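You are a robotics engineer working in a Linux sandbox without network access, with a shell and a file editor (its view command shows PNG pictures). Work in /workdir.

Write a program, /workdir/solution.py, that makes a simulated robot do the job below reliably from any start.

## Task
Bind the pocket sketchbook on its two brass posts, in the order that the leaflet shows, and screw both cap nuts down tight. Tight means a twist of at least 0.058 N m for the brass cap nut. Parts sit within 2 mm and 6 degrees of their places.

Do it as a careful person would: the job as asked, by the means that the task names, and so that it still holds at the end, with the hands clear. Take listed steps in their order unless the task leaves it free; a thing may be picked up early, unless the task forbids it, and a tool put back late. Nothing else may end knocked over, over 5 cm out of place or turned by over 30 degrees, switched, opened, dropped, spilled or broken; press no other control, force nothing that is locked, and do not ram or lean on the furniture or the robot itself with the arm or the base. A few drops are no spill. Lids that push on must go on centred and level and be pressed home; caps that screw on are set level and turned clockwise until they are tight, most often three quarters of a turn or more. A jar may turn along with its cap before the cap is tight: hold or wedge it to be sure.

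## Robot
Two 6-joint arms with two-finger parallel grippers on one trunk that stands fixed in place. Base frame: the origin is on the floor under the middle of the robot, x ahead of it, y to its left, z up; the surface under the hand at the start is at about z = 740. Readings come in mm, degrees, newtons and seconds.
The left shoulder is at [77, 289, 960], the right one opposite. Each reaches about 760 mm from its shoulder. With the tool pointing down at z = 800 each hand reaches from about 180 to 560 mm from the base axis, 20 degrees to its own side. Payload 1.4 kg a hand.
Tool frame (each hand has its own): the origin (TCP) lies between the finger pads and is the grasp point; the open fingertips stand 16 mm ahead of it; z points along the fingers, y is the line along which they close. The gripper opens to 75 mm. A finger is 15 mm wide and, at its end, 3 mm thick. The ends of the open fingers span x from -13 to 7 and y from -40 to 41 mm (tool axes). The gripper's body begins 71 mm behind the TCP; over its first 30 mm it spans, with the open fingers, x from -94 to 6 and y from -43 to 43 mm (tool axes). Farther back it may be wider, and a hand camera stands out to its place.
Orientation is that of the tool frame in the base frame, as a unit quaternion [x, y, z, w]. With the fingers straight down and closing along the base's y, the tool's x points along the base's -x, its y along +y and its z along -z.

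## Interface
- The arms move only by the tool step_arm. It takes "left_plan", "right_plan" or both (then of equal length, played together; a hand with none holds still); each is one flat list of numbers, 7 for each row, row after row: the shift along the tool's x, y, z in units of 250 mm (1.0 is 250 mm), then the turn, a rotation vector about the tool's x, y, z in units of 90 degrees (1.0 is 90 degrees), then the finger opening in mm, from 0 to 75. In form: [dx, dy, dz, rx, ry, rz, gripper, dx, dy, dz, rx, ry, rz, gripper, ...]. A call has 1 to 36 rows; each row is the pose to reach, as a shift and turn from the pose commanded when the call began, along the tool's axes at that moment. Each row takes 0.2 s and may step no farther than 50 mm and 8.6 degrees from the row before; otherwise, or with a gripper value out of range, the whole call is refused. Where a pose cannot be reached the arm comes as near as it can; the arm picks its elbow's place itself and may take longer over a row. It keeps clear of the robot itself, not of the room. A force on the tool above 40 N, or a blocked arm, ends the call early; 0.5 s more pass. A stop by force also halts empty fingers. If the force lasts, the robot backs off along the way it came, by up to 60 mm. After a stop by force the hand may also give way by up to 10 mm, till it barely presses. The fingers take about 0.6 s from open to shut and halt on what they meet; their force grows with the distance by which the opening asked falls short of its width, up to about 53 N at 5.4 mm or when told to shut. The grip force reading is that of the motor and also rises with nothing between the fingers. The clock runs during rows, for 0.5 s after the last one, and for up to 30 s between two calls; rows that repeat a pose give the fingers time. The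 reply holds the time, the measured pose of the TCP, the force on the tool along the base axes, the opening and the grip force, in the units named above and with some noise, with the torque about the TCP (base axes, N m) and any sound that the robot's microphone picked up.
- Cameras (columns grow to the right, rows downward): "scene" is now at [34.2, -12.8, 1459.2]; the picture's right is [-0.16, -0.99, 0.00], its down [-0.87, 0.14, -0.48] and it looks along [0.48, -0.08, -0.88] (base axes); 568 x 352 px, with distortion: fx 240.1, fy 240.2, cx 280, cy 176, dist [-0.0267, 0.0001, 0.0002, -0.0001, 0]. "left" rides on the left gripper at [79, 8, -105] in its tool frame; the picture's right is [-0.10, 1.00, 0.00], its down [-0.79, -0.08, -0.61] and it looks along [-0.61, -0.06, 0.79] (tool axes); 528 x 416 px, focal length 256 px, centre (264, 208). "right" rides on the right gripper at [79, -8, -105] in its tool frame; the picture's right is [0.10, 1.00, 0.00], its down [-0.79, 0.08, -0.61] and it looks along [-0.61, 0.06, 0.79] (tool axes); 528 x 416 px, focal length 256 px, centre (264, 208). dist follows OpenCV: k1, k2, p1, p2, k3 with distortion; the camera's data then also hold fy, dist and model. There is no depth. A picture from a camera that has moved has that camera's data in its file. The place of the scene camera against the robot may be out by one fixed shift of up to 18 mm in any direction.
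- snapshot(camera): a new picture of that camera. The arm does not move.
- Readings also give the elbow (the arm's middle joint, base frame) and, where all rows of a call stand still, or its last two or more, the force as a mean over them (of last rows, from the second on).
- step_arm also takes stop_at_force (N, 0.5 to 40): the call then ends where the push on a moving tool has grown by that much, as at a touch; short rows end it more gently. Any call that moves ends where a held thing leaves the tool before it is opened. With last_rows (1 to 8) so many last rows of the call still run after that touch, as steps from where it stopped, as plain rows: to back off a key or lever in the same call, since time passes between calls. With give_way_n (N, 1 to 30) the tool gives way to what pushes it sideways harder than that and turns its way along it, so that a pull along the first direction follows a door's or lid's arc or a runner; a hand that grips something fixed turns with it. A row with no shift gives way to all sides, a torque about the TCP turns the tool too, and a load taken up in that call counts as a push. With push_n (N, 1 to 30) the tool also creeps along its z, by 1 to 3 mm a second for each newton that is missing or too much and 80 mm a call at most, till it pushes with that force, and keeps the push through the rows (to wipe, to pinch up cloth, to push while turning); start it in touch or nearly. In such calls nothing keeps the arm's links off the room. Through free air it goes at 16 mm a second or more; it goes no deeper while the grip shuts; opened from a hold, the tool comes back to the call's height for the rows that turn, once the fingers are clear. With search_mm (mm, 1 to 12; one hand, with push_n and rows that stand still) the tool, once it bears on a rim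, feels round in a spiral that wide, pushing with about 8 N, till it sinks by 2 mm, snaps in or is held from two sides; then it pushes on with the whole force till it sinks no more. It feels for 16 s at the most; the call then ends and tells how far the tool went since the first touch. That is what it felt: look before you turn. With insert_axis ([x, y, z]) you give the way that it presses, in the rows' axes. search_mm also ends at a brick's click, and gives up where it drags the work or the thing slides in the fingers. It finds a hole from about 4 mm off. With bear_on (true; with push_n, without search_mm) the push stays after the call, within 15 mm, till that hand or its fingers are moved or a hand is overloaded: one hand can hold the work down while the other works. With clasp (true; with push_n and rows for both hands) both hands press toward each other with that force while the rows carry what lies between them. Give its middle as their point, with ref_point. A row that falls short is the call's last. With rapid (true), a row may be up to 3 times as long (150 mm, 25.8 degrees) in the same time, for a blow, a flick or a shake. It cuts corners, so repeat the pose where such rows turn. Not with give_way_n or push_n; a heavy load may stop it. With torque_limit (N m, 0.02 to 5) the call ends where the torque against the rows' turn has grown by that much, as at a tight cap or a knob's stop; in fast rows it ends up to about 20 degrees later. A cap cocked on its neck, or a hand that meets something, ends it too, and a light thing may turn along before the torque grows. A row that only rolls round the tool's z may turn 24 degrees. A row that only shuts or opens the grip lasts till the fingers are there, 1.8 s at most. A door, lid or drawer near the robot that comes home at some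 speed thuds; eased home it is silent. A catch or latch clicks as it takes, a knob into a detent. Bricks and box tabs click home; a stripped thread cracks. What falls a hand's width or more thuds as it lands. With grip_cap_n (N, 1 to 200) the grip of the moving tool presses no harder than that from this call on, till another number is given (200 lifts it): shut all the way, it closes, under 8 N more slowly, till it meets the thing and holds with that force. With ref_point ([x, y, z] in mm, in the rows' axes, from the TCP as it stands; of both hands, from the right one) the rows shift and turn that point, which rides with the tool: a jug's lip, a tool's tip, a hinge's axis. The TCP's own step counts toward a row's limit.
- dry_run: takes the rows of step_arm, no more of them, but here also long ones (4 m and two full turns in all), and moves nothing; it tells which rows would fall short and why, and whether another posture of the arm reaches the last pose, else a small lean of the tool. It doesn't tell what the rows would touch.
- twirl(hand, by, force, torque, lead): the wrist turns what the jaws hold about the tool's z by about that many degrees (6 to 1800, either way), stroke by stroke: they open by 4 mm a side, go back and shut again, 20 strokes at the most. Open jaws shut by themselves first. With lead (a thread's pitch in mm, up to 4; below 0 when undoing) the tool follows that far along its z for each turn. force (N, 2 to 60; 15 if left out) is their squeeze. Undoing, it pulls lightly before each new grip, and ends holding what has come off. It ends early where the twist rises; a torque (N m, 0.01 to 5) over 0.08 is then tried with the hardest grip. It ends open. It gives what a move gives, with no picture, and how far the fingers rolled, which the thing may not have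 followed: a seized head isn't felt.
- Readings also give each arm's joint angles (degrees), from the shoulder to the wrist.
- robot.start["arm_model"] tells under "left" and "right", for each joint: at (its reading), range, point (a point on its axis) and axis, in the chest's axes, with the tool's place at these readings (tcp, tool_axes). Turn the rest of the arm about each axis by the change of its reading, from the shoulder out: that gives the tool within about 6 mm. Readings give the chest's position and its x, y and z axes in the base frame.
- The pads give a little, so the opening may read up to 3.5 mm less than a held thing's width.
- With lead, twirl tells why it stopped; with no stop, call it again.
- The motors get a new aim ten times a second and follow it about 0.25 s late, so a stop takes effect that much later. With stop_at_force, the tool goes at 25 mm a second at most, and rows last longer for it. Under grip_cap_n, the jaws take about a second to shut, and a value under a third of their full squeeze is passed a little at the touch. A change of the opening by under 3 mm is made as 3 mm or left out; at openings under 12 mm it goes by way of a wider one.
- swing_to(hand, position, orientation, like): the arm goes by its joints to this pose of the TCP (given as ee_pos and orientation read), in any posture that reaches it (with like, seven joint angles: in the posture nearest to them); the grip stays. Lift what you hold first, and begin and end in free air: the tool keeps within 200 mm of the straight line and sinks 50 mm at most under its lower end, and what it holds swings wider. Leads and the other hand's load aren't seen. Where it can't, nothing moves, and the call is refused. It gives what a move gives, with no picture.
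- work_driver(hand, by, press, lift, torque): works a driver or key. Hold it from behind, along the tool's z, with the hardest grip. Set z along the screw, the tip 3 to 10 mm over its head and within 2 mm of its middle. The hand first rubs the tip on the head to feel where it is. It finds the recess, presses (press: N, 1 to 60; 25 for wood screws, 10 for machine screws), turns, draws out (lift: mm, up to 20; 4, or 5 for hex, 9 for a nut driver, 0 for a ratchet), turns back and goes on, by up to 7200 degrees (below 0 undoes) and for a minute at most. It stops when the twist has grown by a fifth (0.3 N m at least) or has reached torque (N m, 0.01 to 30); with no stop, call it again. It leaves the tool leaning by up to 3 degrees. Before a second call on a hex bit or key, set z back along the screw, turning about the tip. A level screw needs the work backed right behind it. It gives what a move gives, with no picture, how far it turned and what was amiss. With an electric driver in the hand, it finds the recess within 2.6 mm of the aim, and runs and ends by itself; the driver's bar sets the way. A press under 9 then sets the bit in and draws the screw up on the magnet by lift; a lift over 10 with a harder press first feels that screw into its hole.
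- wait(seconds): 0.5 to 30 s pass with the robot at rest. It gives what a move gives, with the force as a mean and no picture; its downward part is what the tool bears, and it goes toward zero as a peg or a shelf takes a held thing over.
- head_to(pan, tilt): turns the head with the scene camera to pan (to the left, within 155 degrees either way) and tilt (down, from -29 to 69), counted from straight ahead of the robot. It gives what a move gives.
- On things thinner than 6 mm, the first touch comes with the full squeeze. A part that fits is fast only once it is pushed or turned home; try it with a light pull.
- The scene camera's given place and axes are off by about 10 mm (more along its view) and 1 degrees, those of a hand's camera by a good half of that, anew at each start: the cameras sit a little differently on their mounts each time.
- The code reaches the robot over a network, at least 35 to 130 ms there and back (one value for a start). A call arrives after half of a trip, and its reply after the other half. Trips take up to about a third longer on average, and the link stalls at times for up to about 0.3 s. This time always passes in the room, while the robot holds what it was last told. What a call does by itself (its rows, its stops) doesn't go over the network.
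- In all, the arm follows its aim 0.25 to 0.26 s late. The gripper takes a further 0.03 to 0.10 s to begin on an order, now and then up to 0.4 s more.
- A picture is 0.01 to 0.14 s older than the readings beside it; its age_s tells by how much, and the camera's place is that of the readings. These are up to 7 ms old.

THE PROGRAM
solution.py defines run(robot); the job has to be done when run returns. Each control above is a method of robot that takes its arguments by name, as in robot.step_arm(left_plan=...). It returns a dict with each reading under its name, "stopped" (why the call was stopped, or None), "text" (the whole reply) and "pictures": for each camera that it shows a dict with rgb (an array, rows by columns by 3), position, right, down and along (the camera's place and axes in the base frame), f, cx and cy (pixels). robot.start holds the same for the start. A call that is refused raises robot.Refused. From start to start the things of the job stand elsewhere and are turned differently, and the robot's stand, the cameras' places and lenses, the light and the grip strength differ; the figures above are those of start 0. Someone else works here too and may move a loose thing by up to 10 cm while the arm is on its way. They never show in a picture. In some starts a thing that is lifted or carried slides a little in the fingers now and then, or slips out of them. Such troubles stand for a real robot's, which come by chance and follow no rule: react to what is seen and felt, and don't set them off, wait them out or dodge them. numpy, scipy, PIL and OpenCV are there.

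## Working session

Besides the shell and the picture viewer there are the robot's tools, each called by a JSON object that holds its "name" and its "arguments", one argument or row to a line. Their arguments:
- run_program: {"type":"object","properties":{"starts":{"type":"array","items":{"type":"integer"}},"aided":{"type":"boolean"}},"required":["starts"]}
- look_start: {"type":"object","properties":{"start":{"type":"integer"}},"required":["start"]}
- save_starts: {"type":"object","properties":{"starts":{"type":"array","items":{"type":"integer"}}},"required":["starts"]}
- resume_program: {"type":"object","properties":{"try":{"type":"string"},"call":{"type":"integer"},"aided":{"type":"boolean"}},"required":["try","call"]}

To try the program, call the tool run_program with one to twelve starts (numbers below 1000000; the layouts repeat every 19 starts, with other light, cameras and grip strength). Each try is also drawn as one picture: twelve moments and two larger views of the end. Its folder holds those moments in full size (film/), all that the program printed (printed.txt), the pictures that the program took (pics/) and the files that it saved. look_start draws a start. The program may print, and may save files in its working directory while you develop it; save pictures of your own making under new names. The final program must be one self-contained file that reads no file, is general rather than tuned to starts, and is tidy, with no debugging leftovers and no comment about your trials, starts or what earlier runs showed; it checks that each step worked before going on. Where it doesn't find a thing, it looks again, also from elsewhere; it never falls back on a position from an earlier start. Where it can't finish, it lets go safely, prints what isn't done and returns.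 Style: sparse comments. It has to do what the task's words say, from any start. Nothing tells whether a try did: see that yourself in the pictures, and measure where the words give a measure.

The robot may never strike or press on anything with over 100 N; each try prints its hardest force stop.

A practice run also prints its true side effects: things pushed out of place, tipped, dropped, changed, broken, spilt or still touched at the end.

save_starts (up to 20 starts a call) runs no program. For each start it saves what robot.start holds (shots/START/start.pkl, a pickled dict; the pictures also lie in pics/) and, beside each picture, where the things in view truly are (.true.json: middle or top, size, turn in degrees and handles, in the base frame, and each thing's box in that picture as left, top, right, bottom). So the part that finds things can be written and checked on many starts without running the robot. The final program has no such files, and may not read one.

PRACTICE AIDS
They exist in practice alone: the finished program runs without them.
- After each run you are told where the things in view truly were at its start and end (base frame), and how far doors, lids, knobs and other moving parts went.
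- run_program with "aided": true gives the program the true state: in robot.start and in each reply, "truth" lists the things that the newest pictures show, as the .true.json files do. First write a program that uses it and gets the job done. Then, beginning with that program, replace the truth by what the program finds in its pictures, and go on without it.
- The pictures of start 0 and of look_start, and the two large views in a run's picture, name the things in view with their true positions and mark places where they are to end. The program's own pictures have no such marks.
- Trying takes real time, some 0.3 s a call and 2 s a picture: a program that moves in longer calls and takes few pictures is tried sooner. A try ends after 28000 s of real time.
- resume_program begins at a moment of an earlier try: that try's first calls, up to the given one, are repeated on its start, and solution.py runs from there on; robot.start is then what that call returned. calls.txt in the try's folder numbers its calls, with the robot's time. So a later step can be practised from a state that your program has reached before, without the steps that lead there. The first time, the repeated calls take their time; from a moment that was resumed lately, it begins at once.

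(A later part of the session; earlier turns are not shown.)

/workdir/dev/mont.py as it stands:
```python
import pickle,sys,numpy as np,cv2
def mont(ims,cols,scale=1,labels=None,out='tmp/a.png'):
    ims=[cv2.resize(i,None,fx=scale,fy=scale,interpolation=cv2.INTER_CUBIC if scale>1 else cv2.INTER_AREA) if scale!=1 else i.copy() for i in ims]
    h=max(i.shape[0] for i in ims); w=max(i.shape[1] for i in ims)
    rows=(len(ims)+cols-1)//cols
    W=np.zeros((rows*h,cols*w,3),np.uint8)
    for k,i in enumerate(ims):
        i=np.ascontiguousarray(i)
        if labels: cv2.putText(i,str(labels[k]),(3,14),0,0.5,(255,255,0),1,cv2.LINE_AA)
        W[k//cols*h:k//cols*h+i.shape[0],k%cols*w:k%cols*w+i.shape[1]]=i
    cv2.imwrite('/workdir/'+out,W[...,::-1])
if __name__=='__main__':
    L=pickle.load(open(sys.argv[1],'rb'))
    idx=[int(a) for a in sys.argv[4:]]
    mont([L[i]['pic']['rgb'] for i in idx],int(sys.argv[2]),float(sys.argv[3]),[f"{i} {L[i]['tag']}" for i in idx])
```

{"name": "run_program", "arguments": {
  "starts": [76,77,78,80,82,83,84,86,89,92,93,94]
}}

```text
start 76: the program ran to its end; ended at 1523 s after 704 calls; force stops 0; side effects: none; picture: runs/040_start76/film.png
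truly, at the start (base frame, mm): sketchbook back middle [506.0, -27.0, 762.0], turned 121.0 degrees; black page block middle [481.0, -415.0, 759.0], turned 0.0 degrees; orange divider middle [495.0, 270.0, 756.0], turned 2.0 degrees; kraft page block middle [487.0, 355.0, 759.0], turned 2.0 degrees; pink divider middle [486.0, -330.0, 756.0], turned 0.0 degrees; white page block middle [484.0, -245.0, 759.0], turned -180.0 degrees; painted cover middle [494.0, 185.0, 757.0], turned 2.0 degrees; brass cap nut middle [300.0, 167.0, 748.0], turned -88.0 degrees; brass cap nut middle [372.0, -216.0, 752.0], turned -91.0 degrees; cover board middle [461.0, 269.0, 747.0], turned -88.0 degrees; pages board middle [452.0, -330.0, 747.0], turned -90.0 degrees
truly, at the end (base frame, mm): sketchbook back middle [348.0, -67.0, 762.0], turned -100.0 degrees; black page block middle [348.0, -66.0, 748.0], turned -100.0 degrees; orange divider middle [348.0, -71.0, 753.0], turned -100.0 degrees; kraft page block middle [348.0, -66.0, 759.0], turned -100.0 degrees; pink divider middle [348.0, -71.0, 764.0], turned -100.0 degrees; white page block middle [349.0, -66.0, 770.0], turned -100.0 degrees; painted cover middle [348.0, -67.0, 776.0], turned -100.0 degrees; brass cap nut middle [343.0, 4.0, 784.0], turned 168.0 degrees; brass cap nut middle [377.0, -2.0, 784.0], turned 14.0 degrees; pages board middle [452.0, -330.0, 747.0], turned -90.0 degrees; cover board middle [461.0, 269.0, 747.0], turned -88.0 degrees
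A nut is down on the cover and tight at 0.32 N m.
A nut is down on the cover and tight at 0.32 N m.
The sketchbook is bound.

start 77: the program ran to its end; ended at 1454 s after 707 calls; force stops 0; side effects: none; picture: runs/040_start77/film.png
truly, at the start (base frame, mm): sketchbook back middle [520.0, -113.0, 762.0], turned 154.0 degrees; black page block middle [481.0, -465.0, 759.0], turned 0.0 degrees; orange divider middle [498.0, 201.0, 756.0], turned 5.0 degrees; kraft page block middle [485.0, 285.0, 759.0], turned 5.0 degrees; pink divider middle [486.0, -380.0, 756.0], turned 0.0 degrees; white page block middle [484.0, -295.0, 759.0], turned 180.0 degrees; painted cover middle [502.0, 116.0, 757.0], turned 5.0 degrees; brass cap nut middle [296.0, 160.0, 746.0], turned -167.0 degrees; brass cap nut middle [403.0, -242.0, 746.0], turned -95.0 degrees; pages board middle [452.0, -380.0, 747.0], turned -90.0 degrees; cover board middle [464.0, 198.0, 747.0], turned -85.0 degrees
truly, at the end (base frame, mm): sketchbook back middle [345.0, -68.0, 762.0], turned -99.0 degrees; black page block middle [346.0, -67.0, 748.0], turned -99.0 degrees; orange divider middle [345.0, -72.0, 753.0], turned -99.0 degrees; kraft page block middle [345.0, -66.0, 759.0], turned -98.0 degrees; pink divider middle [345.0, -71.0, 764.0], turned -98.0 degrees; white page block middle [345.0, -66.0, 770.0], turned -98.0 degrees; painted cover middle [345.0, -67.0, 776.0], turned -98.0 degrees; brass cap nut middle [373.0, -2.0, 784.0], turned 100.0 degrees; brass cap nut middle [339.0, 3.0, 784.0], turned -148.0 degrees; pages board middle [452.0, -380.0, 747.0], turned -90.0 degrees; cover board middle [464.0, 198.0, 747.0], turned -85.0 degrees
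A nut is down on the cover and tight at 0.31 N m.
A nut is down on the cover and tight at 0.27 N m.
The sketchbook is bound.

start 78: the program ran to its end; ended at 1842 s after 860 calls; force stops 0; side effects: none; picture: runs/040_start78/film.png
truly, at the start (base frame, mm): sketchbook back middle [397.0, 15.0, 762.0], turned 14.0 degrees; black page block middle [481.0, -365.0, 759.0], turned 0.0 degrees; orange divider middle [481.0, 310.0, 756.0], turned 9.0 degrees; kraft page block middle [462.0, 393.0, 759.0], turned 9.0 degrees; pink divider middle [486.0, -280.0, 756.0], turned 0.0 degrees; white page block middle [484.0, -195.0, 759.0], turned 180.0 degrees; painted cover middle [491.0, 226.0, 757.0], turned 9.0 degrees; brass cap nut middle [370.0, 283.0, 752.0], turned 169.0 degrees; brass cap nut middle [352.0, -369.0, 752.0], turned -145.0 degrees; pages board middle [452.0, -280.0, 747.0], turned -90.0 degrees; cover board middle [448.0, 305.0, 747.0], turned -81.0 degrees
truly, at the end (base frame, mm): sketchbook back middle [331.0, 42.0, 762.0], turned 101.0 degrees; black page block middle [332.0, 41.0, 748.0], turned 101.0 degrees; orange divider middle [330.0, 46.0, 753.0], turned 101.0 degrees; kraft page block middle [332.0, 40.0, 759.0], turned 101.0 degrees; pink divider middle [331.0, 46.0, 764.0], turned 101.0 degrees; white page block middle [332.0, 41.0, 770.0], turned 101.0 degrees; painted cover middle [331.0, 42.0, 776.0], turned 101.0 degrees; brass cap nut middle [328.0, -29.0, 784.0], turned -111.0 degrees; brass cap nut middle [361.0, -23.0, 783.0], turned -38.0 degrees; cover board middle [448.0, 306.0, 747.0], turned -81.0 degrees; pages board middle [452.0, -280.0, 747.0], turned -90.0 degrees
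Taking a new look, as the left arm was stopped: stopped in row 8 (left hand): the held thing left the tool; the commanded pose is now the measured one.
Taking a new look, as the fingers missed the orange divider.
Taking a new look, as the fingers missed the orange divider.
Taking a new look, as the right arm was stopped: stopped in row 7 (right hand): the held thing left the tool; the commanded pose is now the measured one.
Taking a new look, as the right arm was stopped: stopped in row 8 (right hand): the held thing left the tool; the commanded pose is now the measured one.
Taking a new look, as the right arm was stopped: stopped in row 8 (right hand): the held thing left the tool; the commanded pose is now the measured one.
Taking a new look, as the right arm was stopped: stopped in row 8 (right hand): the held thing left the tool; the commanded pose is now the measured one.
A nut is down on the cover and tight at 0.37 N m.
A nut is down on the cover and tight at 0.37 N m.
The sketchbook is bound.

start 80: the program ran to its end; ended at 1402 s after 654 calls; force stops 0; side effects: none; picture: runs/040_start80/film.png
truly, at the start (base frame, mm): sketchbook back middle [476.0, 36.0, 762.0], turned 174.0 degrees; black page block middle [431.0, -365.0, 759.0], turned 0.0 degrees; orange divider middle [452.0, 285.0, 756.0], turned 8.0 degrees; kraft page block middle [435.0, 368.0, 759.0], turned 8.0 degrees; pink divider middle [436.0, -280.0, 756.0], turned 0.0 degrees; white page block middle [434.0, -195.0, 759.0], turned -180.0 degrees; painted cover middle [459.0, 200.0, 757.0], turned 8.0 degrees; brass cap nut middle [311.0, 159.0, 752.0], turned -22.0 degrees; brass cap nut middle [318.0, -376.0, 752.0], turned -60.0 degrees; cover board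 middle [418.0, 280.0, 747.0], turned -82.0 degrees; pages board middle [402.0, -280.0, 747.0], turned -90.0 degrees; binding leaflet middle [747.0, 45.0, 873.0], turned -87.0 degrees
truly, at the end (base frame, mm): sketchbook back middle [328.0, -31.0, 762.0], turned -122.0 degrees; black page block middle [329.0, -30.0, 748.0], turned -122.0 degrees; orange divider middle [326.0, -35.0, 753.0], turned -122.0 degrees; kraft page block middle [329.0, -30.0, 759.0], turned -122.0 degrees; pink divider middle [326.0, -34.0, 764.0], turned -122.0 degrees; white page block middle [329.0, -30.0, 770.0], turned -122.0 degrees; painted cover middle [328.0, -31.0, 776.0], turned -122.0 degrees; brass cap nut middle [380.0, 18.0, 784.0], turned -156.0 degrees; brass cap nut middle [351.0, 36.0, 784.0], turned -62.0 degrees; pages board middle [402.0, -280.0, 747.0], turned -90.0 degrees; cover board middle [418.0, 280.0, 747.0], turned -82.0 degrees
A nut is down on the cover and tight at 0.37 N m.
A nut is down on the cover and tight at 0.38 N m.
The sketchbook is bound.

start 82: the program ran to its end; ended at 1681 s after 797 calls; force stops 0; side effects: none; picture: runs/040_start82/film.png
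truly, at the start (base frame, mm): sketchbook back middle [530.0, 15.0, 762.0], turned -122.0 degrees; black page block middle [531.0, -365.0, 759.0], turned 0.0 degrees; orange divider middle [511.0, 292.0, 756.0], turned 0.0 degrees; kraft page block middle [506.0, 377.0, 759.0], turned 0.0 degrees; pink divider middle [536.0, -280.0, 756.0], turned 0.0 degrees; white page block middle [534.0, -195.0, 759.0], turned -180.0 degrees; painted cover middle [506.0, 207.0, 757.0], turned 0.0 degrees; brass cap nut middle [397.0, 342.0, 752.0], turned 98.0 degrees; brass cap nut middle [414.0, -149.0, 749.0], turned 148.0 degrees; cover board middle [477.0, 292.0, 747.0], turned -90.0 degrees; pages board middle [502.0, -280.0, 747.0], turned -90.0 degrees
truly, at the end (base frame, mm): sketchbook back middle [384.0, 47.0, 762.0], turned 90.0 degrees; black page block middle [384.0, 46.0, 748.0], turned 90.0 degrees; orange divider middle [384.0, 52.0, 753.0], turned 90.0 degrees; kraft page block middle [384.0, 46.0, 759.0], turned 90.0 degrees; pink divider middle [384.0, 52.0, 764.0], turned 90.0 degrees; white page block middle [383.0, 46.0, 770.0], turned 90.0 degrees; painted cover middle [384.0, 47.0, 776.0], turned 90.0 degrees; brass cap nut middle [367.0, -22.0, 784.0], turned 161.0 degrees; brass cap nut middle [401.0, -22.0, 784.0], turned -102.0 degrees; cover board middle [477.0, 292.0, 747.0], turned -90.0 degrees; pages board middle [503.0, -280.0, 747.0], turned -90.0 degrees
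Taking a new look, as the left arm was stopped: stopped in row 8 (left hand): the held thing left the tool; the commanded pose is now the measured one.
Taking a new look, as the left arm was stopped: stopped in row 9 (left hand): the held thing left the tool; the commanded pose is now the measured one.
A nut is down on the cover and tight at 0.31 N m.
A nut is down on the cover and tight at 0.30 N m.
The sketchbook is bound.

start 83: the program ran to its end; ended at 1494 s after 713 calls; force stops 0; side effects: none; picture: runs/040_start83/film.png
truly, at the start (base frame, mm): sketchbook back middle [484.0, 19.0, 762.0], turned -40.0 degrees; black page block middle [431.0, -365.0, 759.0], turned 0.0 degrees; orange divider middle [425.0, 306.0, 756.0], turned -5.0 degrees; kraft page block middle [427.0, 391.0, 759.0], turned -5.0 degrees; pink divider middle [436.0, -280.0, 756.0], turned 0.0 degrees; white page block middle [434.0, -195.0, 759.0], turned -180.0 degrees; painted cover middle [414.0, 222.0, 757.0], turned -5.0 degrees; brass cap nut middle [310.0, 209.0, 752.0], turned -125.0 degrees; brass cap nut middle [296.0, -283.0, 752.0], turned 34.0 degrees; cover board middle [391.0, 309.0, 747.0], turned -95.0 degrees; pages board middle [402.0, -280.0, 747.0], turned -90.0 degrees
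truly, at the end (base frame, mm): sketchbook back middle [305.0, 47.0, 762.0], turned 97.0 degrees; black page block middle [306.0, 45.0, 748.0], turned 98.0 degrees; orange divider middle [305.0, 51.0, 753.0], turned 98.0 degrees; kraft page block middle [305.0, 45.0, 759.0], turned 98.0 degrees; pink divider middle [305.0, 51.0, 764.0], turned 98.0 degrees; white page block middle [306.0, 45.0, 770.0], turned 98.0 degrees; painted cover middle [305.0, 47.0, 776.0], turned 98.0 degrees; brass cap nut middle [297.0, -23.0, 784.0], turned -41.0 degrees; brass cap nut middle [331.0, -19.0, 783.0], turned -178.0 degrees; cover board middle [391.0, 309.0, 747.0], turned -95.0 degrees; pages board middle [402.0, -280.0, 747.0], turned -90.0 degrees
A nut is down on the cover and tight at 0.34 N m.
A nut is down on the cover and tight at 0.32 N m.
The sketchbook is bound.

start 84: the program ran to its end; ended at 1653 s after 711 calls; force stops 0; side effects: none; picture: runs/040_start84/film.png
truly, at the start (base frame, mm): sketchbook back middle [524.0, 37.0, 762.0], turned 24.0 degrees; black page block middle [531.0, -365.0, 759.0], turned 0.0 degrees; orange divider middle [521.0, 306.0, 756.0], turned -2.0 degrees; kraft page block middle [518.0, 391.0, 759.0], turned -2.0 degrees; pink divider middle [536.0, -280.0, 756.0], turned 0.0 degrees; white page block middle [534.0, -195.0, 759.0], turned -180.0 degrees; painted cover middle [514.0, 221.0, 757.0], turned -2.0 degrees; brass cap nut middle [408.0, 250.0, 752.0], turned -15.0 degrees; brass cap nut middle [535.0, -474.0, 746.0], turned 126.0 degrees; cover board middle [487.0, 307.0, 747.0], turned -92.0 degrees; pages board middle [502.0, -280.0, 747.0], turned -90.0 degrees
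truly, at the end (base frame, mm): sketchbook back middle [377.0, 56.0, 762.0], turned 98.0 degrees; black page block middle [378.0, 54.0, 748.0], turned 98.0 degrees; orange divider middle [376.0, 60.0, 753.0], turned 98.0 degrees; kraft page block middle [378.0, 54.0, 759.0], turned 98.0 degrees; pink divider middle [377.0, 60.0, 764.0], turned 98.0 degrees; white page block middle [377.0, 54.0, 770.0], turned 98.0 degrees; painted cover middle [377.0, 56.0, 776.0], turned 98.0 degrees; brass cap nut middle [370.0, -14.0, 784.0], turned 108.0 degrees; brass cap nut middle [404.0, -10.0, 784.0], turned 69.0 degrees; cover board middle [487.0, 307.0, 747.0], turned -92.0 degrees; pages board middle [502.0, -280.0, 747.0], turned -90.0 degrees
A nut is down on the cover and tight at 0.35 N m.
A nut is down on the cover and tight at 0.38 N m.
The sketchbook is bound.

start 86: the program ran to its end; ended at 1552 s after 770 calls; force stops 0; side effects: none; picture: runs/040_start86/film.png
truly, at the start (base frame, mm): sketchbook back middle [366.0, 22.0, 762.0], turned -31.0 degrees; black page block middle [381.0, -365.0, 759.0], turned 0.0 degrees; orange divider middle [417.0, 282.0, 756.0], turned -2.0 degrees; kraft page block middle [415.0, 367.0, 759.0], turned -2.0 degrees; pink divider middle [386.0, -280.0, 756.0], turned 0.0 degrees; white page block middle [384.0, -195.0, 759.0], turned -180.0 degrees; painted cover middle [409.0, 197.0, 757.0], turned -2.0 degrees; brass cap nut middle [225.0, 266.0, 749.0], turned 144.0 degrees; brass cap nut middle [256.0, -357.0, 752.0], turned -33.0 degrees; pages board middle [352.0, -280.0, 747.0], turned -90.0 degrees; cover board middle [383.0, 284.0, 747.0], turned -92.0 degrees; binding leaflet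 middle [682.0, 26.0, 873.0], turned -98.0 degrees
truly, at the end (base frame, mm): sketchbook back middle [310.0, 37.0, 762.0], turned 107.0 degrees; black page block middle [311.0, 36.0, 748.0], turned 107.0 degrees; orange divider middle [309.0, 41.0, 753.0], turned 107.0 degrees; kraft page block middle [311.0, 36.0, 759.0], turned 107.0 degrees; pink divider middle [309.0, 41.0, 764.0], turned 107.0 degrees; white page block middle [311.0, 36.0, 770.0], turned 107.0 degrees; painted cover middle [310.0, 37.0, 776.0], turned 107.0 degrees; brass cap nut middle [314.0, -34.0, 784.0], turned -84.0 degrees; brass cap nut middle [347.0, -23.0, 783.0], turned -175.0 degrees; pages board middle [352.0, -280.0, 747.0], turned -90.0 degrees; cover board middle [382.0, 283.0, 747.0], turned -92.0 degrees
Taking a new look, as the fingers missed the nut.
A nut is down on the cover and tight at 0.33 N m.
A nut is down on the cover and tight at 0.34 N m.
The sketchbook is bound.

start 89: the program ran to its end; ended at 1512 s after 691 calls; force stops 0; side effects: none; picture: runs/040_start89/film.png
truly, at the start (base frame, mm): sketchbook back middle [455.0, -66.0, 762.0], turned 16.0 degrees; black page block middle [531.0, -365.0, 759.0], turned 0.0 degrees; orange divider middle [532.0, 301.0, 756.0], turned 12.0 degrees; kraft page block middle [509.0, 383.0, 759.0], turned 12.0 degrees; pink divider middle [536.0, -280.0, 756.0], turned 0.0 degrees; white page block middle [534.0, -195.0, 759.0], turned 180.0 degrees; painted cover middle [545.0, 217.0, 757.0], turned 12.0 degrees; brass cap nut middle [406.0, 164.0, 752.0], turned -98.0 degrees; brass cap nut middle [571.0, -438.0, 746.0], turned -101.0 degrees; cover board middle [499.0, 294.0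, 747.0], turned -78.0 degrees; pages board middle [502.0, -280.0, 747.0], turned -90.0 degrees
truly, at the end (base frame, mm): sketchbook back middle [369.0, -46.0, 762.0], turned -92.0 degrees; black page block middle [368.0, -44.0, 748.0], turned -91.0 degrees; orange divider middle [368.0, -51.0, 753.0], turned -92.0 degrees; kraft page block middle [369.0, -45.0, 759.0], turned -92.0 degrees; pink divider middle [368.0, -50.0, 764.0], turned -92.0 degrees; white page block middle [369.0, -45.0, 770.0], turned -92.0 degrees; painted cover middle [369.0, -46.0, 776.0], turned -92.0 degrees; brass cap nut middle [388.0, 22.0, 784.0], turned -148.0 degrees; brass cap nut middle [354.0, 23.0, 784.0], turned -131.0 degrees; pages board middle [502.0, -280.0, 747.0], turned -90.0 degrees; cover board middle [499.0, 294.0, 747.0], turned -78.0 degrees
A nut is down on the cover and tight at 0.34 N m.
A nut is down on the cover and tight at 0.36 N m.
The sketchbook is bound.

start 92: the program ran to its end; ended at 1371 s after 661 calls; force stops 0; side effects: none; picture: runs/040_start92/film.png
truly, at the start (base frame, mm): sketchbook back middle [548.0, -117.0, 762.0], turned 131.0 degrees; black page block middle [531.0, -465.0, 759.0], turned 0.0 degrees; orange divider middle [550.0, 184.0, 756.0], turned 2.0 degrees; kraft page block middle [543.0, 269.0, 759.0], turned 2.0 degrees; pink divider middle [536.0, -380.0, 756.0], turned 0.0 degrees; white page block middle [534.0, -295.0, 759.0], turned 180.0 degrees; painted cover middle [549.0, 99.0, 757.0], turned 2.0 degrees; brass cap nut middle [393.0, 141.0, 752.0], turned -39.0 degrees; brass cap nut middle [529.0, -222.0, 746.0], turned 89.0 degrees; pages board middle [502.0, -380.0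, 747.0], turned -90.0 degrees; cover board middle [516.0, 184.0, 747.0], turned -88.0 degrees
truly, at the end (base frame, mm): sketchbook back middle [384.0, -31.0, 762.0], turned -90.0 degrees; black page block middle [384.0, -29.0, 748.0], turned -90.0 degrees; orange divider middle [384.0, -34.0, 753.0], turned -90.0 degrees; kraft page block middle [384.0, -29.0, 759.0], turned -90.0 degrees; pink divider middle [384.0, -34.0, 764.0], turned -90.0 degrees; white page block middle [384.0, -29.0, 770.0], turned -90.0 degrees; painted cover middle [384.0, -30.0, 776.0], turned -90.0 degrees; brass cap nut middle [401.0, 38.0, 784.0], turned -127.0 degrees; brass cap nut middle [367.0, 38.0, 784.0], turned 95.0 degrees; pages board middle [502.0, -380.0, 747.0], turned -90.0 degrees; cover board middle [516.0, 184.0, 747.0], turned -88.0 degrees
A nut is down on the cover and tight at 0.37 N m.
A nut is down on the cover and tight at 0.38 N m.
The sketchbook is bound.

start 93: the program ran to its end; ended at 1349 s after 627 calls; force stops 0; side effects: none; picture: runs/040_start93/film.png
truly, at the start (base frame, mm): sketchbook back middle [434.0, -45.0, 762.0], turned -112.0 degrees; black page block middle [431.0, -465.0, 759.0], turned 0.0 degrees; orange divider middle [451.0, 188.0, 756.0], turned -2.0 degrees; kraft page block middle [449.0, 274.0, 759.0], turned -2.0 degrees; pink divider middle [436.0, -380.0, 756.0], turned 0.0 degrees; white page block middle [434.0, -295.0, 759.0], turned 180.0 degrees; painted cover middle [444.0, 104.0, 757.0], turned -2.0 degrees; brass cap nut middle [325.0, 94.0, 752.0], turned 46.0 degrees; brass cap nut middle [331.0, -283.0, 752.0], turned -55.0 degrees; pages board middle [402.0, -380.0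, 747.0], turned -90.0 degrees; cover board middle [417.0, 190.0, 747.0], turned -92.0 degrees
truly, at the end (base frame, mm): sketchbook back middle [336.0, -85.0, 762.0], turned -98.0 degrees; black page block middle [336.0, -83.0, 748.0], turned -98.0 degrees; orange divider middle [335.0, -89.0, 753.0], turned -98.0 degrees; kraft page block middle [336.0, -83.0, 759.0], turned -98.0 degrees; pink divider middle [335.0, -89.0, 764.0], turned -98.0 degrees; white page block middle [335.0, -83.0, 770.0], turned -98.0 degrees; painted cover middle [335.0, -85.0, 776.0], turned -98.0 degrees; brass cap nut middle [362.0, -19.0, 784.0], turned -65.0 degrees; brass cap nut middle [328.0, -15.0, 783.0], turned -69.0 degrees; pages board middle [402.0, -380.0, 747.0], turned -90.0 degrees; cover board middle [417.0, 190.0, 747.0], turned -92.0 degrees
A nut is down on the cover and tight at 0.34 N m.
A nut is down on the cover and tight at 0.35 N m.
The sketchbook is bound.

start 94: the program ran to its end; ended at 1409 s after 674 calls; force stops 0; side effects: none; picture: runs/040_start94/film.png
truly, at the start (base frame, mm): sketchbook back middle [356.0, -98.0, 762.0], turned 161.0 degrees; black page block middle [431.0, -465.0, 759.0], turned 0.0 degrees; orange divider middle [421.0, 189.0, 756.0], turned -5.0 degrees; kraft page block middle [423.0, 274.0, 759.0], turned -5.0 degrees; pink divider middle [436.0, -380.0, 756.0], turned 0.0 degrees; white page block middle [434.0, -295.0, 759.0], turned 180.0 degrees; painted cover middle [410.0, 104.0, 757.0], turned -5.0 degrees; brass cap nut middle [301.0, 266.0, 752.0], turned 27.0 degrees; brass cap nut middle [314.0, -440.0, 752.0], turned -133.0 degrees; pages board middle [402.0, -380.0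, 747.0], turned -90.0 degrees; cover board middle [387.0, 192.0, 747.0], turned -95.0 degrees; binding leaflet middle [691.0, -67.0, 873.0], turned -91.0 degrees
truly, at the end (base frame, mm): sketchbook back middle [330.0, -78.0, 762.0], turned -100.0 degrees; black page block middle [330.0, -77.0, 748.0], turned -100.0 degrees; orange divider middle [329.0, -82.0, 753.0], turned -100.0 degrees; kraft page block middle [330.0, -77.0, 759.0], turned -100.0 degrees; pink divider middle [329.0, -82.0, 764.0], turned -100.0 degrees; white page block middle [330.0, -76.0, 770.0], turned -100.0 degrees; painted cover middle [329.0, -77.0, 776.0], turned -100.0 degrees; brass cap nut middle [359.0, -13.0, 784.0], turned -43.0 degrees; brass cap nut middle [325.0, -7.0, 783.0], turned 179.0 degrees; pages board middle [402.0, -380.0, 747.0], turned -90.0 degrees; cover board middle [387.0, 192.0, 747.0], turned -95.0 degrees
A nut is down on the cover and tight at 0.37 N m.
A nut is down on the cover and tight at 0.35 N m.
The sketchbook is bound.
```

```bash
cd /workdir; grep -nE "TROUBLE|HALT|relocate|width|CKPT|seat|  found|^p[0-9]+ c[0-9]+ (see|down|held)" runs/040_start78/log.txt | cut -c1-190 | sed -n 1,130p
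```

```text
12:p9 c21   found back [397.  11. 744.] 0.95
13:p9 c21   found pink divider [ 484. -288.  756.] 0.9
14:p9 c21   found black page block [ 479. -372.  763.] 0.81
15:p9 c21   found white page block [ 488. -204.  763.] 0.9
16:p9 c21   found orange divider [476. 307. 759.] 0.9
17:p9 c21   found kraft page block [466. 392. 764.] 0.79
18:p9 c21   found painted cover [491. 223. 757.] 0.91
20:p9 c21 CKPT 21 t 54.3 04:35:50
21:p10 c23 see black page block 0.97 0.31 [ 0.23 -1.53 -3.44 -0.37 -1.28 -0.33]
23:p11 c25 see black page block 0.9 0.23 [-0.22 -0.16 -1.69  0.14 -0.57  0.23]
25:p11 c25 down [-1.88  0.26  0.    0.08 -0.37 -0.03] [-1.2, -0.4, 0.3]
26:p11 c25 width 53.3 28.2
27:p12 c31 held 0.98 [ 3.87  0.51  1.45 -0.04  1.1   0.29]
37:p18 c47 see black page block 0.96 0.75 [-1.31 -0.37  1.07  0.13  0.22  0.2 ]
40:p18 c47 seat black page block 0 1.01 [-0.5  0.1  0. ]
41:p18 c47 CKPT 47 t 101.7 04:36:27
42:p19 c51 see orange divider 1.0 1.13 [ 0.09  0.78 -3.31  0.88 -0.12 -0.13]
44:p20 c53 see orange divider 1.0 1.13 [-0.29  0.   -1.22  0.37  0.04  0.  ]
46:p20 c53 down [-1.76 -0.17  0.31 -0.01 -0.04 -0.16] [0.6, -0.7, 0.6]
47:p20 c53 width 53.3 27.9
48:p21 c58 held 1.0 [0.17 0.04 0.39 0.41 0.16 0.96]
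49:p21 c58   HALT stopped in row 8 (left hand): the held thing left the tool; the commanded pose is now the measured one [53.3 74.9] [14.4 74.9]
50:p21 c58 TROUBLE the left arm was stopped: stopped in row 8 (left hand): the held thing left the tool; the commanded pose is now the measured one
52:p29 c80   found black page block [396.   8. 753.] 1.39
53:p29 c80   found pink divider [ 483. -288.  756.] 1.4
54:p29 c80   found white page block [ 487. -204.  763.] 1.35
55:p29 c80   found kraft page block [466. 391. 762.] 1.18
56:p29 c80   found orange divider [472. 167. 755.] 0.86
57:p29 c80   found painted cover [504. 220. 739.] 1.34
59:p29 c80 CKPT 80 t 183.6 04:38:23
60:p30 c82 see orange divider 0.99 1.09 [-3.87  4.31 -0.18  0.46  0.56 -0.86]
61:p31 c84 see orange divider 1.0 1.1 [ 0.66  1.33 -0.96 -0.05  0.14  0.26]
62:p31 c84 down [-0.8  -0.71 -7.36  0.39 -0.14  0.39] [0.9, -1.8, 3.8]
63:p31 c84 width 6.5 31.5
64:p31 c84 TROUBLE the fingers missed the orange divider
66:p39 c109   found black page block [391.   8. 754.] 1.41
67:p39 c109   found pink divider [ 482. -288.  756.] 1.4
68:p39 c109   found white page block [ 487. -204.  762.] 1.35
69:p39 c109   found orange divider [470. 167. 755.] 1.28
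70:p39 c109   found kraft page block [466. 392. 763.] 1.26
71:p39 c109   found painted cover [511. 215. 735.] 1.32
73:p39 c109 CKPT 109 t 262.2 04:39:43
74:p40 c111 see orange divider 0.99 1.12 [-3.78  2.73 -0.61  0.22  0.14 -0.67]
75:p41 c113 see orange divider 1.0 1.13 [ 0.52  1.16 -0.78 -0.12  0.11  0.29]
76:p41 c113 down [-0.45 -0.35 -6.94  0.28 -0.4   0.68] [-0.8, -1.7, 4.1]
77:p41 c113 width 0.0 45.0
78:p41 c113 TROUBLE the fingers missed the orange divider
80:p49 c138   found black page block [391.   8. 754.] 1.39
81:p49 c138   found pink divider [ 482. -288.  756.] 1.39
82:p49 c138   found white page block [ 487. -204.  763.] 1.35
83:p49 c138   found orange divider [466. 194. 756.] 1.31
84:p49 c138   found kraft page block [466. 392. 762.] 1.18
85:p49 c138   found painted cover [494. 231. 730.] 1.09
87:p49 c138 CKPT 138 t 338.4 04:40:54
88:p50 c140 see orange divider 0.97 1.12 [ 1.81 -2.22  4.57  0.42  0.42 -0.54]
89:p51 c142 see orange divider 0.99 1.14 [-0.07  1.89 -0.91 -0.05  0.13  0.29]
90:p51 c142 down [ 0.25  0.15 -2.54 -0.3  -0.01  0.49] [-0.3, -0.9, 3.1]
91:p51 c142 width 53.3 28.6
92:p52 c147 held 0.99 [ 0.03 -1.   -0.55 -0.98 -0.    0.56]
107:p62 c172 see orange divider 1.0 0.92 [0.12 1.   0.21 0.48 0.14 0.37]
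110:p62 c172 seat orange divider 0 0.04 [ 1.12  0.3  -0.  ]
111:p62 c172 CKPT 172 t 396.9 04:41:51
112:p63 c175 see kraft page block 1.0 1.0 [-2.27  4.19 -0.69  0.24 -0.04  0.12]
114:p64 c177 see kraft page block 0.99 0.99 [-0.68  0.25 -0.6   0.29  0.13  0.  ]
116:p64 c177 down [-1.2  -0.8  -1.35 -0.06 -0.2   0.12] [-1.4, 0.2, 1.5]
117:p64 c177 width 53.3 28.5
118:p65 c182 held 0.99 [ 0.07 -0.14  0.13  0.07  0.15 -0.71]
129:p71 c199 see kraft page block 0.99 0.77 [-0.46 -0.65  0.56 -0.79  0.06 -0.09]
132:p71 c199 seat kraft page block 0 0.65 [-0.03  0.09  0.  ]
133:p71 c199 CKPT 199 t 446.4 04:42:42
134:p72 c204 see pink divider 1.0 1.12 [-1.97  1.36 -0.02 -0.11  0.76 -0.27]
136:p73 c206 see pink divider 1.0 1.14 [-0.89  1.19  0.3  -0.04  0.64  0.17]
138:p73 c206 down [-3.19  0.9  -0.89 -0.24 -0.5  -0.21] [-1.2, -0.2, 0.8]
139:p73 c206 width 53.3 28.1
140:p73 c206   HALT stopped in row 7 (right hand): the held thing left the tool; the commanded pose is now the measured one [74.9 53.3] [74.9  5.4]
141:p73 c206 TROUBLE the right arm was stopped: stopped in row 7 (right hand): the held thing left the tool; the commanded pose is now the measured one
143:p81 c230   found pink divider [ 482. -287.  757.] 1.4
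144:p81 c230   found kraft page block [392.   7. 764.] 1.38
145:p81 c230   found white page block [ 487. -204.  764.] 1.32
146:p81 c230   found painted cover [493. 230. 758.] 1.35
148:p81 c230 CKPT 230 t 517.0 04:43:51
149:p82 c232 see pink divider 1.0 1.13 [-1.76  2.38 -0.14 -0.01  0.34 -0.1 ]
151:p83 c234 see pink divider 0.99 1.13 [-0.67  0.18  0.09 -0.04  0.24  0.  ]
153:p83 c234 down [ 0.81 -0.59 -0.38  0.03  0.14  0.13] [-1.0, -0.1, 0.3]
154:p83 c234 width 53.3 27.6
155:p84 c239 held 1.0 [ 0.2  -0.8   0.33 -0.83  0.22  0.35]
182:p102 c283 see pink divider 0.99 1.03 [ 0.41 -0.76  1.35 -0.21  0.07 -0.14]
185:p102 c283 seat pink divider 0 1.54 [-1.26 -0.14  0.  ]
186:p102 c283 CKPT 283 t 611.1 04:45:31
187:p102 c283 relocate white page block 0.93 right 70.0 [  9.42  -0.   179.75] to [ 370.  -322.5  754. ] 90.0
188:p103 c285 see white page block 1.0 1.0 [ 2.87 -1.37 -1.72  0.75 -0.65 -0.93]
190:p104 c287 see white page block 0.96 1.03 [ 1.07 -2.22 -0.99  0.61 -0.31  0.15]
192:p104 c287 down [-1.07  0.29  0.35  0.01  0.08  0.09] [-1.5, -1.0, 0.1]
193:p104 c287 width 53.3 27.9
194:p104 c287   HALT stopped in row 8 (right hand): the held thing left the tool; the commanded pose is now the measured one [74.9 53.3] [74.9 18.7]
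195:p104 c287 TROUBLE the right arm was stopped: stopped in row 8 (right hand): the held thing left the tool; the commanded pose is now the measured one
196:p104 c287 go < pick < relocate < stack_next < next_step < work
197:p112 c311   found pink divider [397.   8. 766.] 1.44
198:p112 c311   found white page block [ 488. -204.  763.] 1.32
199:p112 c311   found painted cover [493. 230. 758.] 1.35
201:p112 c311 CKPT 311 t 687.6 04:47:05
202:p112 c311 relocate white page block 0.93 right 70.0 [  9.42  -0.   179.75] to [ 370.  -322.5  754. ] 90.0
203:p113 c313 see white page block 1.0 1.0 [ 3.54 -3.81 -0.57  0.17 -0.3  -0.74]
205:p114 c315 see white page block 0.99 0.99 [ 0.55  0.4  -0.42  0.19 -0.17 -0.03]
207:p114 c315 down [-0.99  0.4  -1.77 -0.05 -0.22  0.04] [-0.6, 1.0, -0.1]
208:p114 c315 width 53.3 27.6
209:p115 c320 held 0.98 [ 0.07 -0.05  0.17 -0.29 -0.13 -0.03]
210:p117 c328 see white page block 1.0 1.0 [ 0.63 -0.43  0.96  0.89  1.12  0.38]
212:p117 c328 CKPT 328 t 730.0 04:47:53
213:p118 c332 see white page block 1.0 1.0 [-2.2   1.25  0.14  0.79  0.17 -0.26]
215:p119 c334 see white page block 1.0 1.0 [1.43 1.18 0.21 0.32 0.04 0.14]
217:p119 c334 down [-0.9  -1.3  -1.63  0.27  0.14 -0.23] [-0.8, 0.3, 3.7]
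218:p119 c334 width 53.3 28.5
219:p119 c334   HALT stopped in row 8 (right hand): the held thing left the tool; the commanded pose is now the measured one [74.9 53.3] [74.9 19.4]
220:p119 c334 TROUBLE the right arm was stopped: stopped in row 8 (right hand): the held thing left the tool; the commanded pose is now the measured one
222:p127 c358   found pink divider [396.   9. 767.] 1.42
223:p127 c358   found white page block [ 376. -256.  753.] 1.38
224:p127 c358   found painted cover [493. 230. 758.] 1.37
226:p127 c358 CKPT 358 t 798.7 04:49:21
227:p128 c360 see white page block 1.0 1.0 [ 0.6   4.27 -0.52  0.2   0.01 -1.2 ]
229:p129 c362 see white page block 1.0 1.0 [-0.21  1.28  0.05  0.08  0.04  0.02]
231:p129 c362 down [-0.38 -1.65 -1.79  0.15 -0.05 -0.14] [0.0, -0.9, 2.4]
232:p129 c362 width 53.3 27.8
233:p129 c362   HALT stopped in row 8 (right hand): the held thing left the tool; the commanded pose is now the measured one [74.9 53.3] [74.9 28.4]
234:p129 c362 TROUBLE the right arm was stopped: stopped in row 8 (right hand): the held thing left the tool; the commanded pose is now the measured one
236:p137 c386   found pink divider [396.   8. 766.] 1.42
237:p137 c386   found white page block [ 377. -257.  753.] 1.39
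238:p137 c386   found painted cover [493. 230. 759.] 1.37
240:p137 c386 CKPT 386 t 860.2 04:50:14
241:p138 c388 see white page block 1.0 1.0 [ 0.9   3.94 -0.31  0.05 -0.06 -1.14]
```

View /workdir/runs/040_start78/film.png

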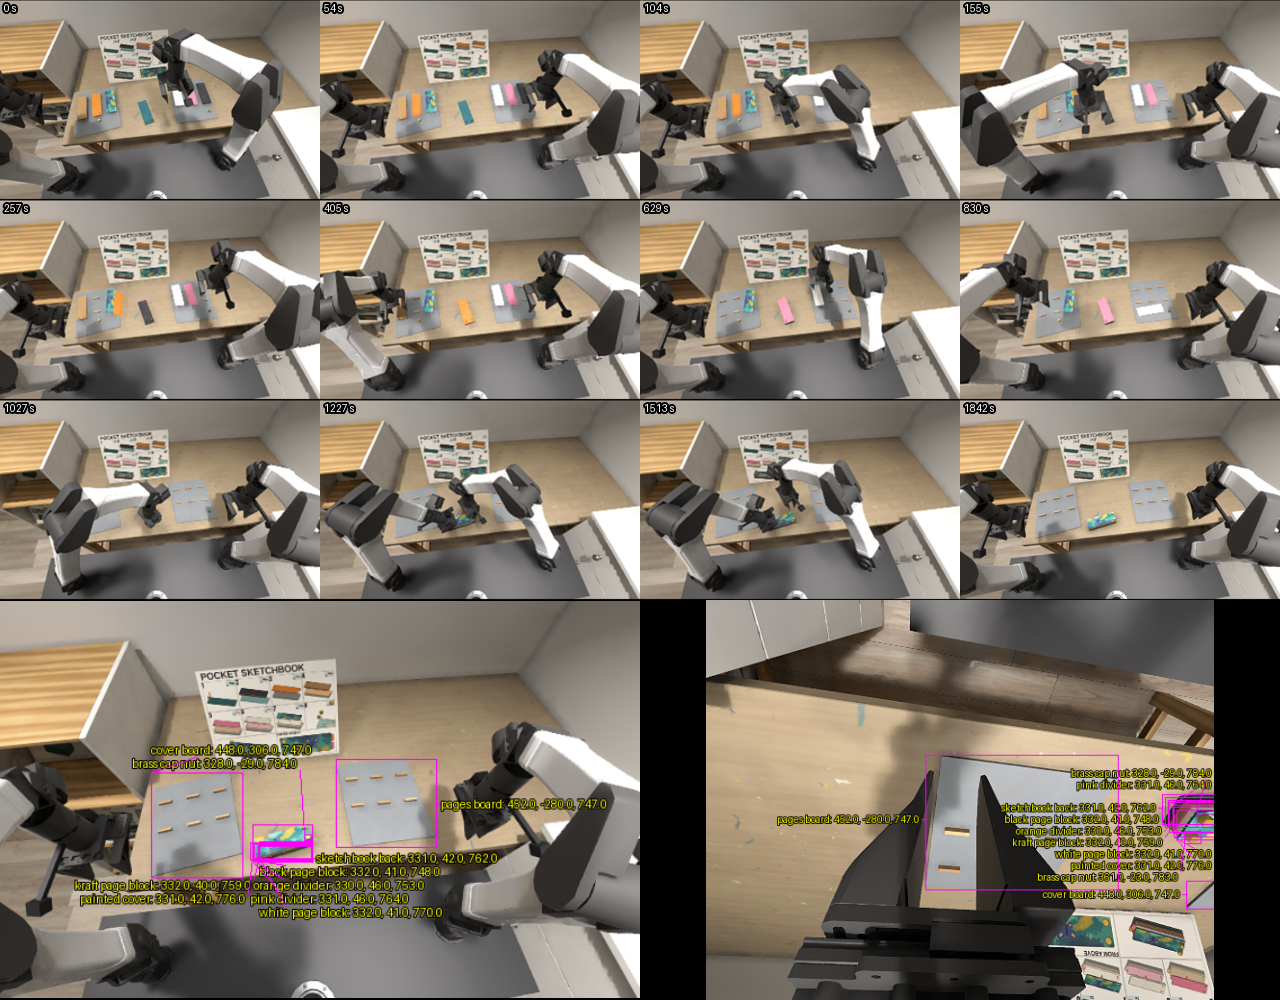

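```bash
cd /workdir; python3 dev/rec.py 040_start78 2 1 30 31 41 51; sed -n 48,66p runs/040_start78/log.txt | cut -c1-200; grep -nE "TROUBLE|HALT|relocate|width|right|inspect|touch|in tool|put" runs/040_start86/log.txt | grep -v "post in\|level" | cut -c1-190 | tail -40
```

```text
p21 c58 held 1.0 [0.17 0.04 0.39 0.41 0.16 0.96]
p21 c58   HALT stopped in row 8 (left hand): the held thing left the tool; the commanded pose is now the measured one [53.3 74.9] [14.4 74.9]
p21 c58 TROUBLE the left arm was stopped: stopped in row 8 (left hand): the held thing left the tool; the commanded pose is now the measured one
p21 c58 go < travel < lowerings < <genexpr> < thread < stack_next < next_step < work
p29 c80   found black page block [396.   8. 753.] 1.39
p29 c80   found pink divider [ 483. -288.  756.] 1.4
p29 c80   found white page block [ 487. -204.  763.] 1.35
p29 c80   found kraft page block [466. 391. 762.] 1.18
p29 c80   found orange divider [472. 167. 755.] 0.86
p29 c80   found painted cover [504. 220. 739.] 1.34
p29 c80 nuts 1.17@371,283 0.91@352,-373 0.25@392,151 0.10@307,186 0.06@427,314 0.06@432,-357
p29 c80 CKPT 80 t 183.6 04:38:23
p30 c82 see orange divider 0.99 1.09 [-3.87  4.31 -0.18  0.46  0.56 -0.86]
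p31 c84 see orange divider 1.0 1.1 [ 0.66  1.33 -0.96 -0.05  0.14  0.26]
p31 c84 down [-0.8  -0.71 -7.36  0.39 -0.14  0.39] [0.9, -1.8, 3.8]
p31 c84 width 6.5 31.5
p31 c84 TROUBLE the fingers missed the orange divider
p31 c84 pick < stack_next < next_step < work
p39 c109   found black page block [391.   8. 754.] 1.41
37:p16 c44 width 53.3 29.2
62:p29 c82 width 53.0 29.0
96:p48 c131 width 53.3 29.4
118:p57 c159 width 53.3 29.1
135:p64 c181 relocate white page block 0.37 right 70.0 [  9.42  -0.   179.75] to [313.75 -73.46 748.  ] 120.0
141:p66 c185 width 53.3 28.9
157:p71 c204 width 53.1 28.9
178:p80 c232 width 55.0 29.1
204:p90 c266 inspect [223.55 267.14 744.3 ] [-0.5   0.    0.87] 1.7 3.43 0.59 740.0
205:p90 c266 right left 0 -8 30.0 to [345. 120. 740.] 27.72 -34 6.12
207:p91 c270   in tool 0.93 -2.16 41.52 [-0.8, -0.2, 0.8]
209:p92 c272   in tool 0.04 -1.58 25.47 [1.2, -0.3, 0.7]
211:p93 c274   in tool 3.75 -0.78 19.81 [2.6, 0.8, 11.6]
213:p94 c276   in tool 3.73 -0.9 19.79 [1.7, 0.9, 11.1]
214:p94 c276   touch 3.61 19.79 [0.6, 1.6, 11.8]
215:p94 c276 width 14.6
216:p94 c276 put [ 3.64 -0.68 -1.97 -0.11  0.53 -0.13] [-2.8, 0.8, 2.9]
225:p97 c299 inspect [338.36 123.78 744.13] [0. 0. 1.] 1.26 1.26 0.54 740.0
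227:p98 c303   in tool -1.02 -0.0 43.46 [0.2, 0.0, 0.3]
229:p99 c305   in tool -0.71 -0.66 27.43 [-0.6, 0.0, 1.5]
231:p100 c307   in tool 0.19 -0.44 13.0 [-0.2, 0.4, 2.3]
233:p101 c309   in tool 1.77 -0.23 12.83 [0.6, 0.4, 3.9]
234:p101 c309   touch 1.77 12.73 [2.5, 1.0, 5.1]
235:p101 c309 width 14.6
267:p115 c348 inspect [ 312.77 -369.29  744.38] [0. 0. 1.] 1.51 1.51 0.6 746.0
269:p116 c352   in tool 1.28 -0.91 43.71 [0.3, 0.5, 0.5]
271:p117 c354   in tool 2.11 1.21 27.55 [0.6, 0.3, 0.8]
273:p118 c356   in tool 5.37 1.54 17.97 [0.0, 0.3, 6.9]
275:p119 c358   in tool 5.31 1.61 17.92 [2.1, 1.4, 6.6]
276:p119 c358   touch 5.25 17.94 [1.9, 0.8, 6.8]
277:p119 c358 width 0.0
278:p119 c358 TROUBLE the fingers missed the nut
290:p130 c393 inspect [ 303.03 -369.82  748.09] [0. 0. 1.] 1.28 1.28 0.58 746.0
292:p131 c397   in tool -2.2 -0.74 42.33 [0.8, 0.4, 0.8]
294:p132 c399   in tool -1.25 1.04 23.33 [-0.3, 0.1, 0.2]
296:p133 c401   in tool 1.6 0.44 14.37 [-0.5, 0.7, 5.4]
297:p133 c401   touch 1.6 14.37 [-0.5, 0.7, 5.4]
298:p133 c401 width 14.9
345:p156 c457 relocate back 0.22 right 70.0 [ 0. -6.  0.] to [348.6  -19.84 744.  ] 110.0
351:p158 c461 width 55.0 29.3
```

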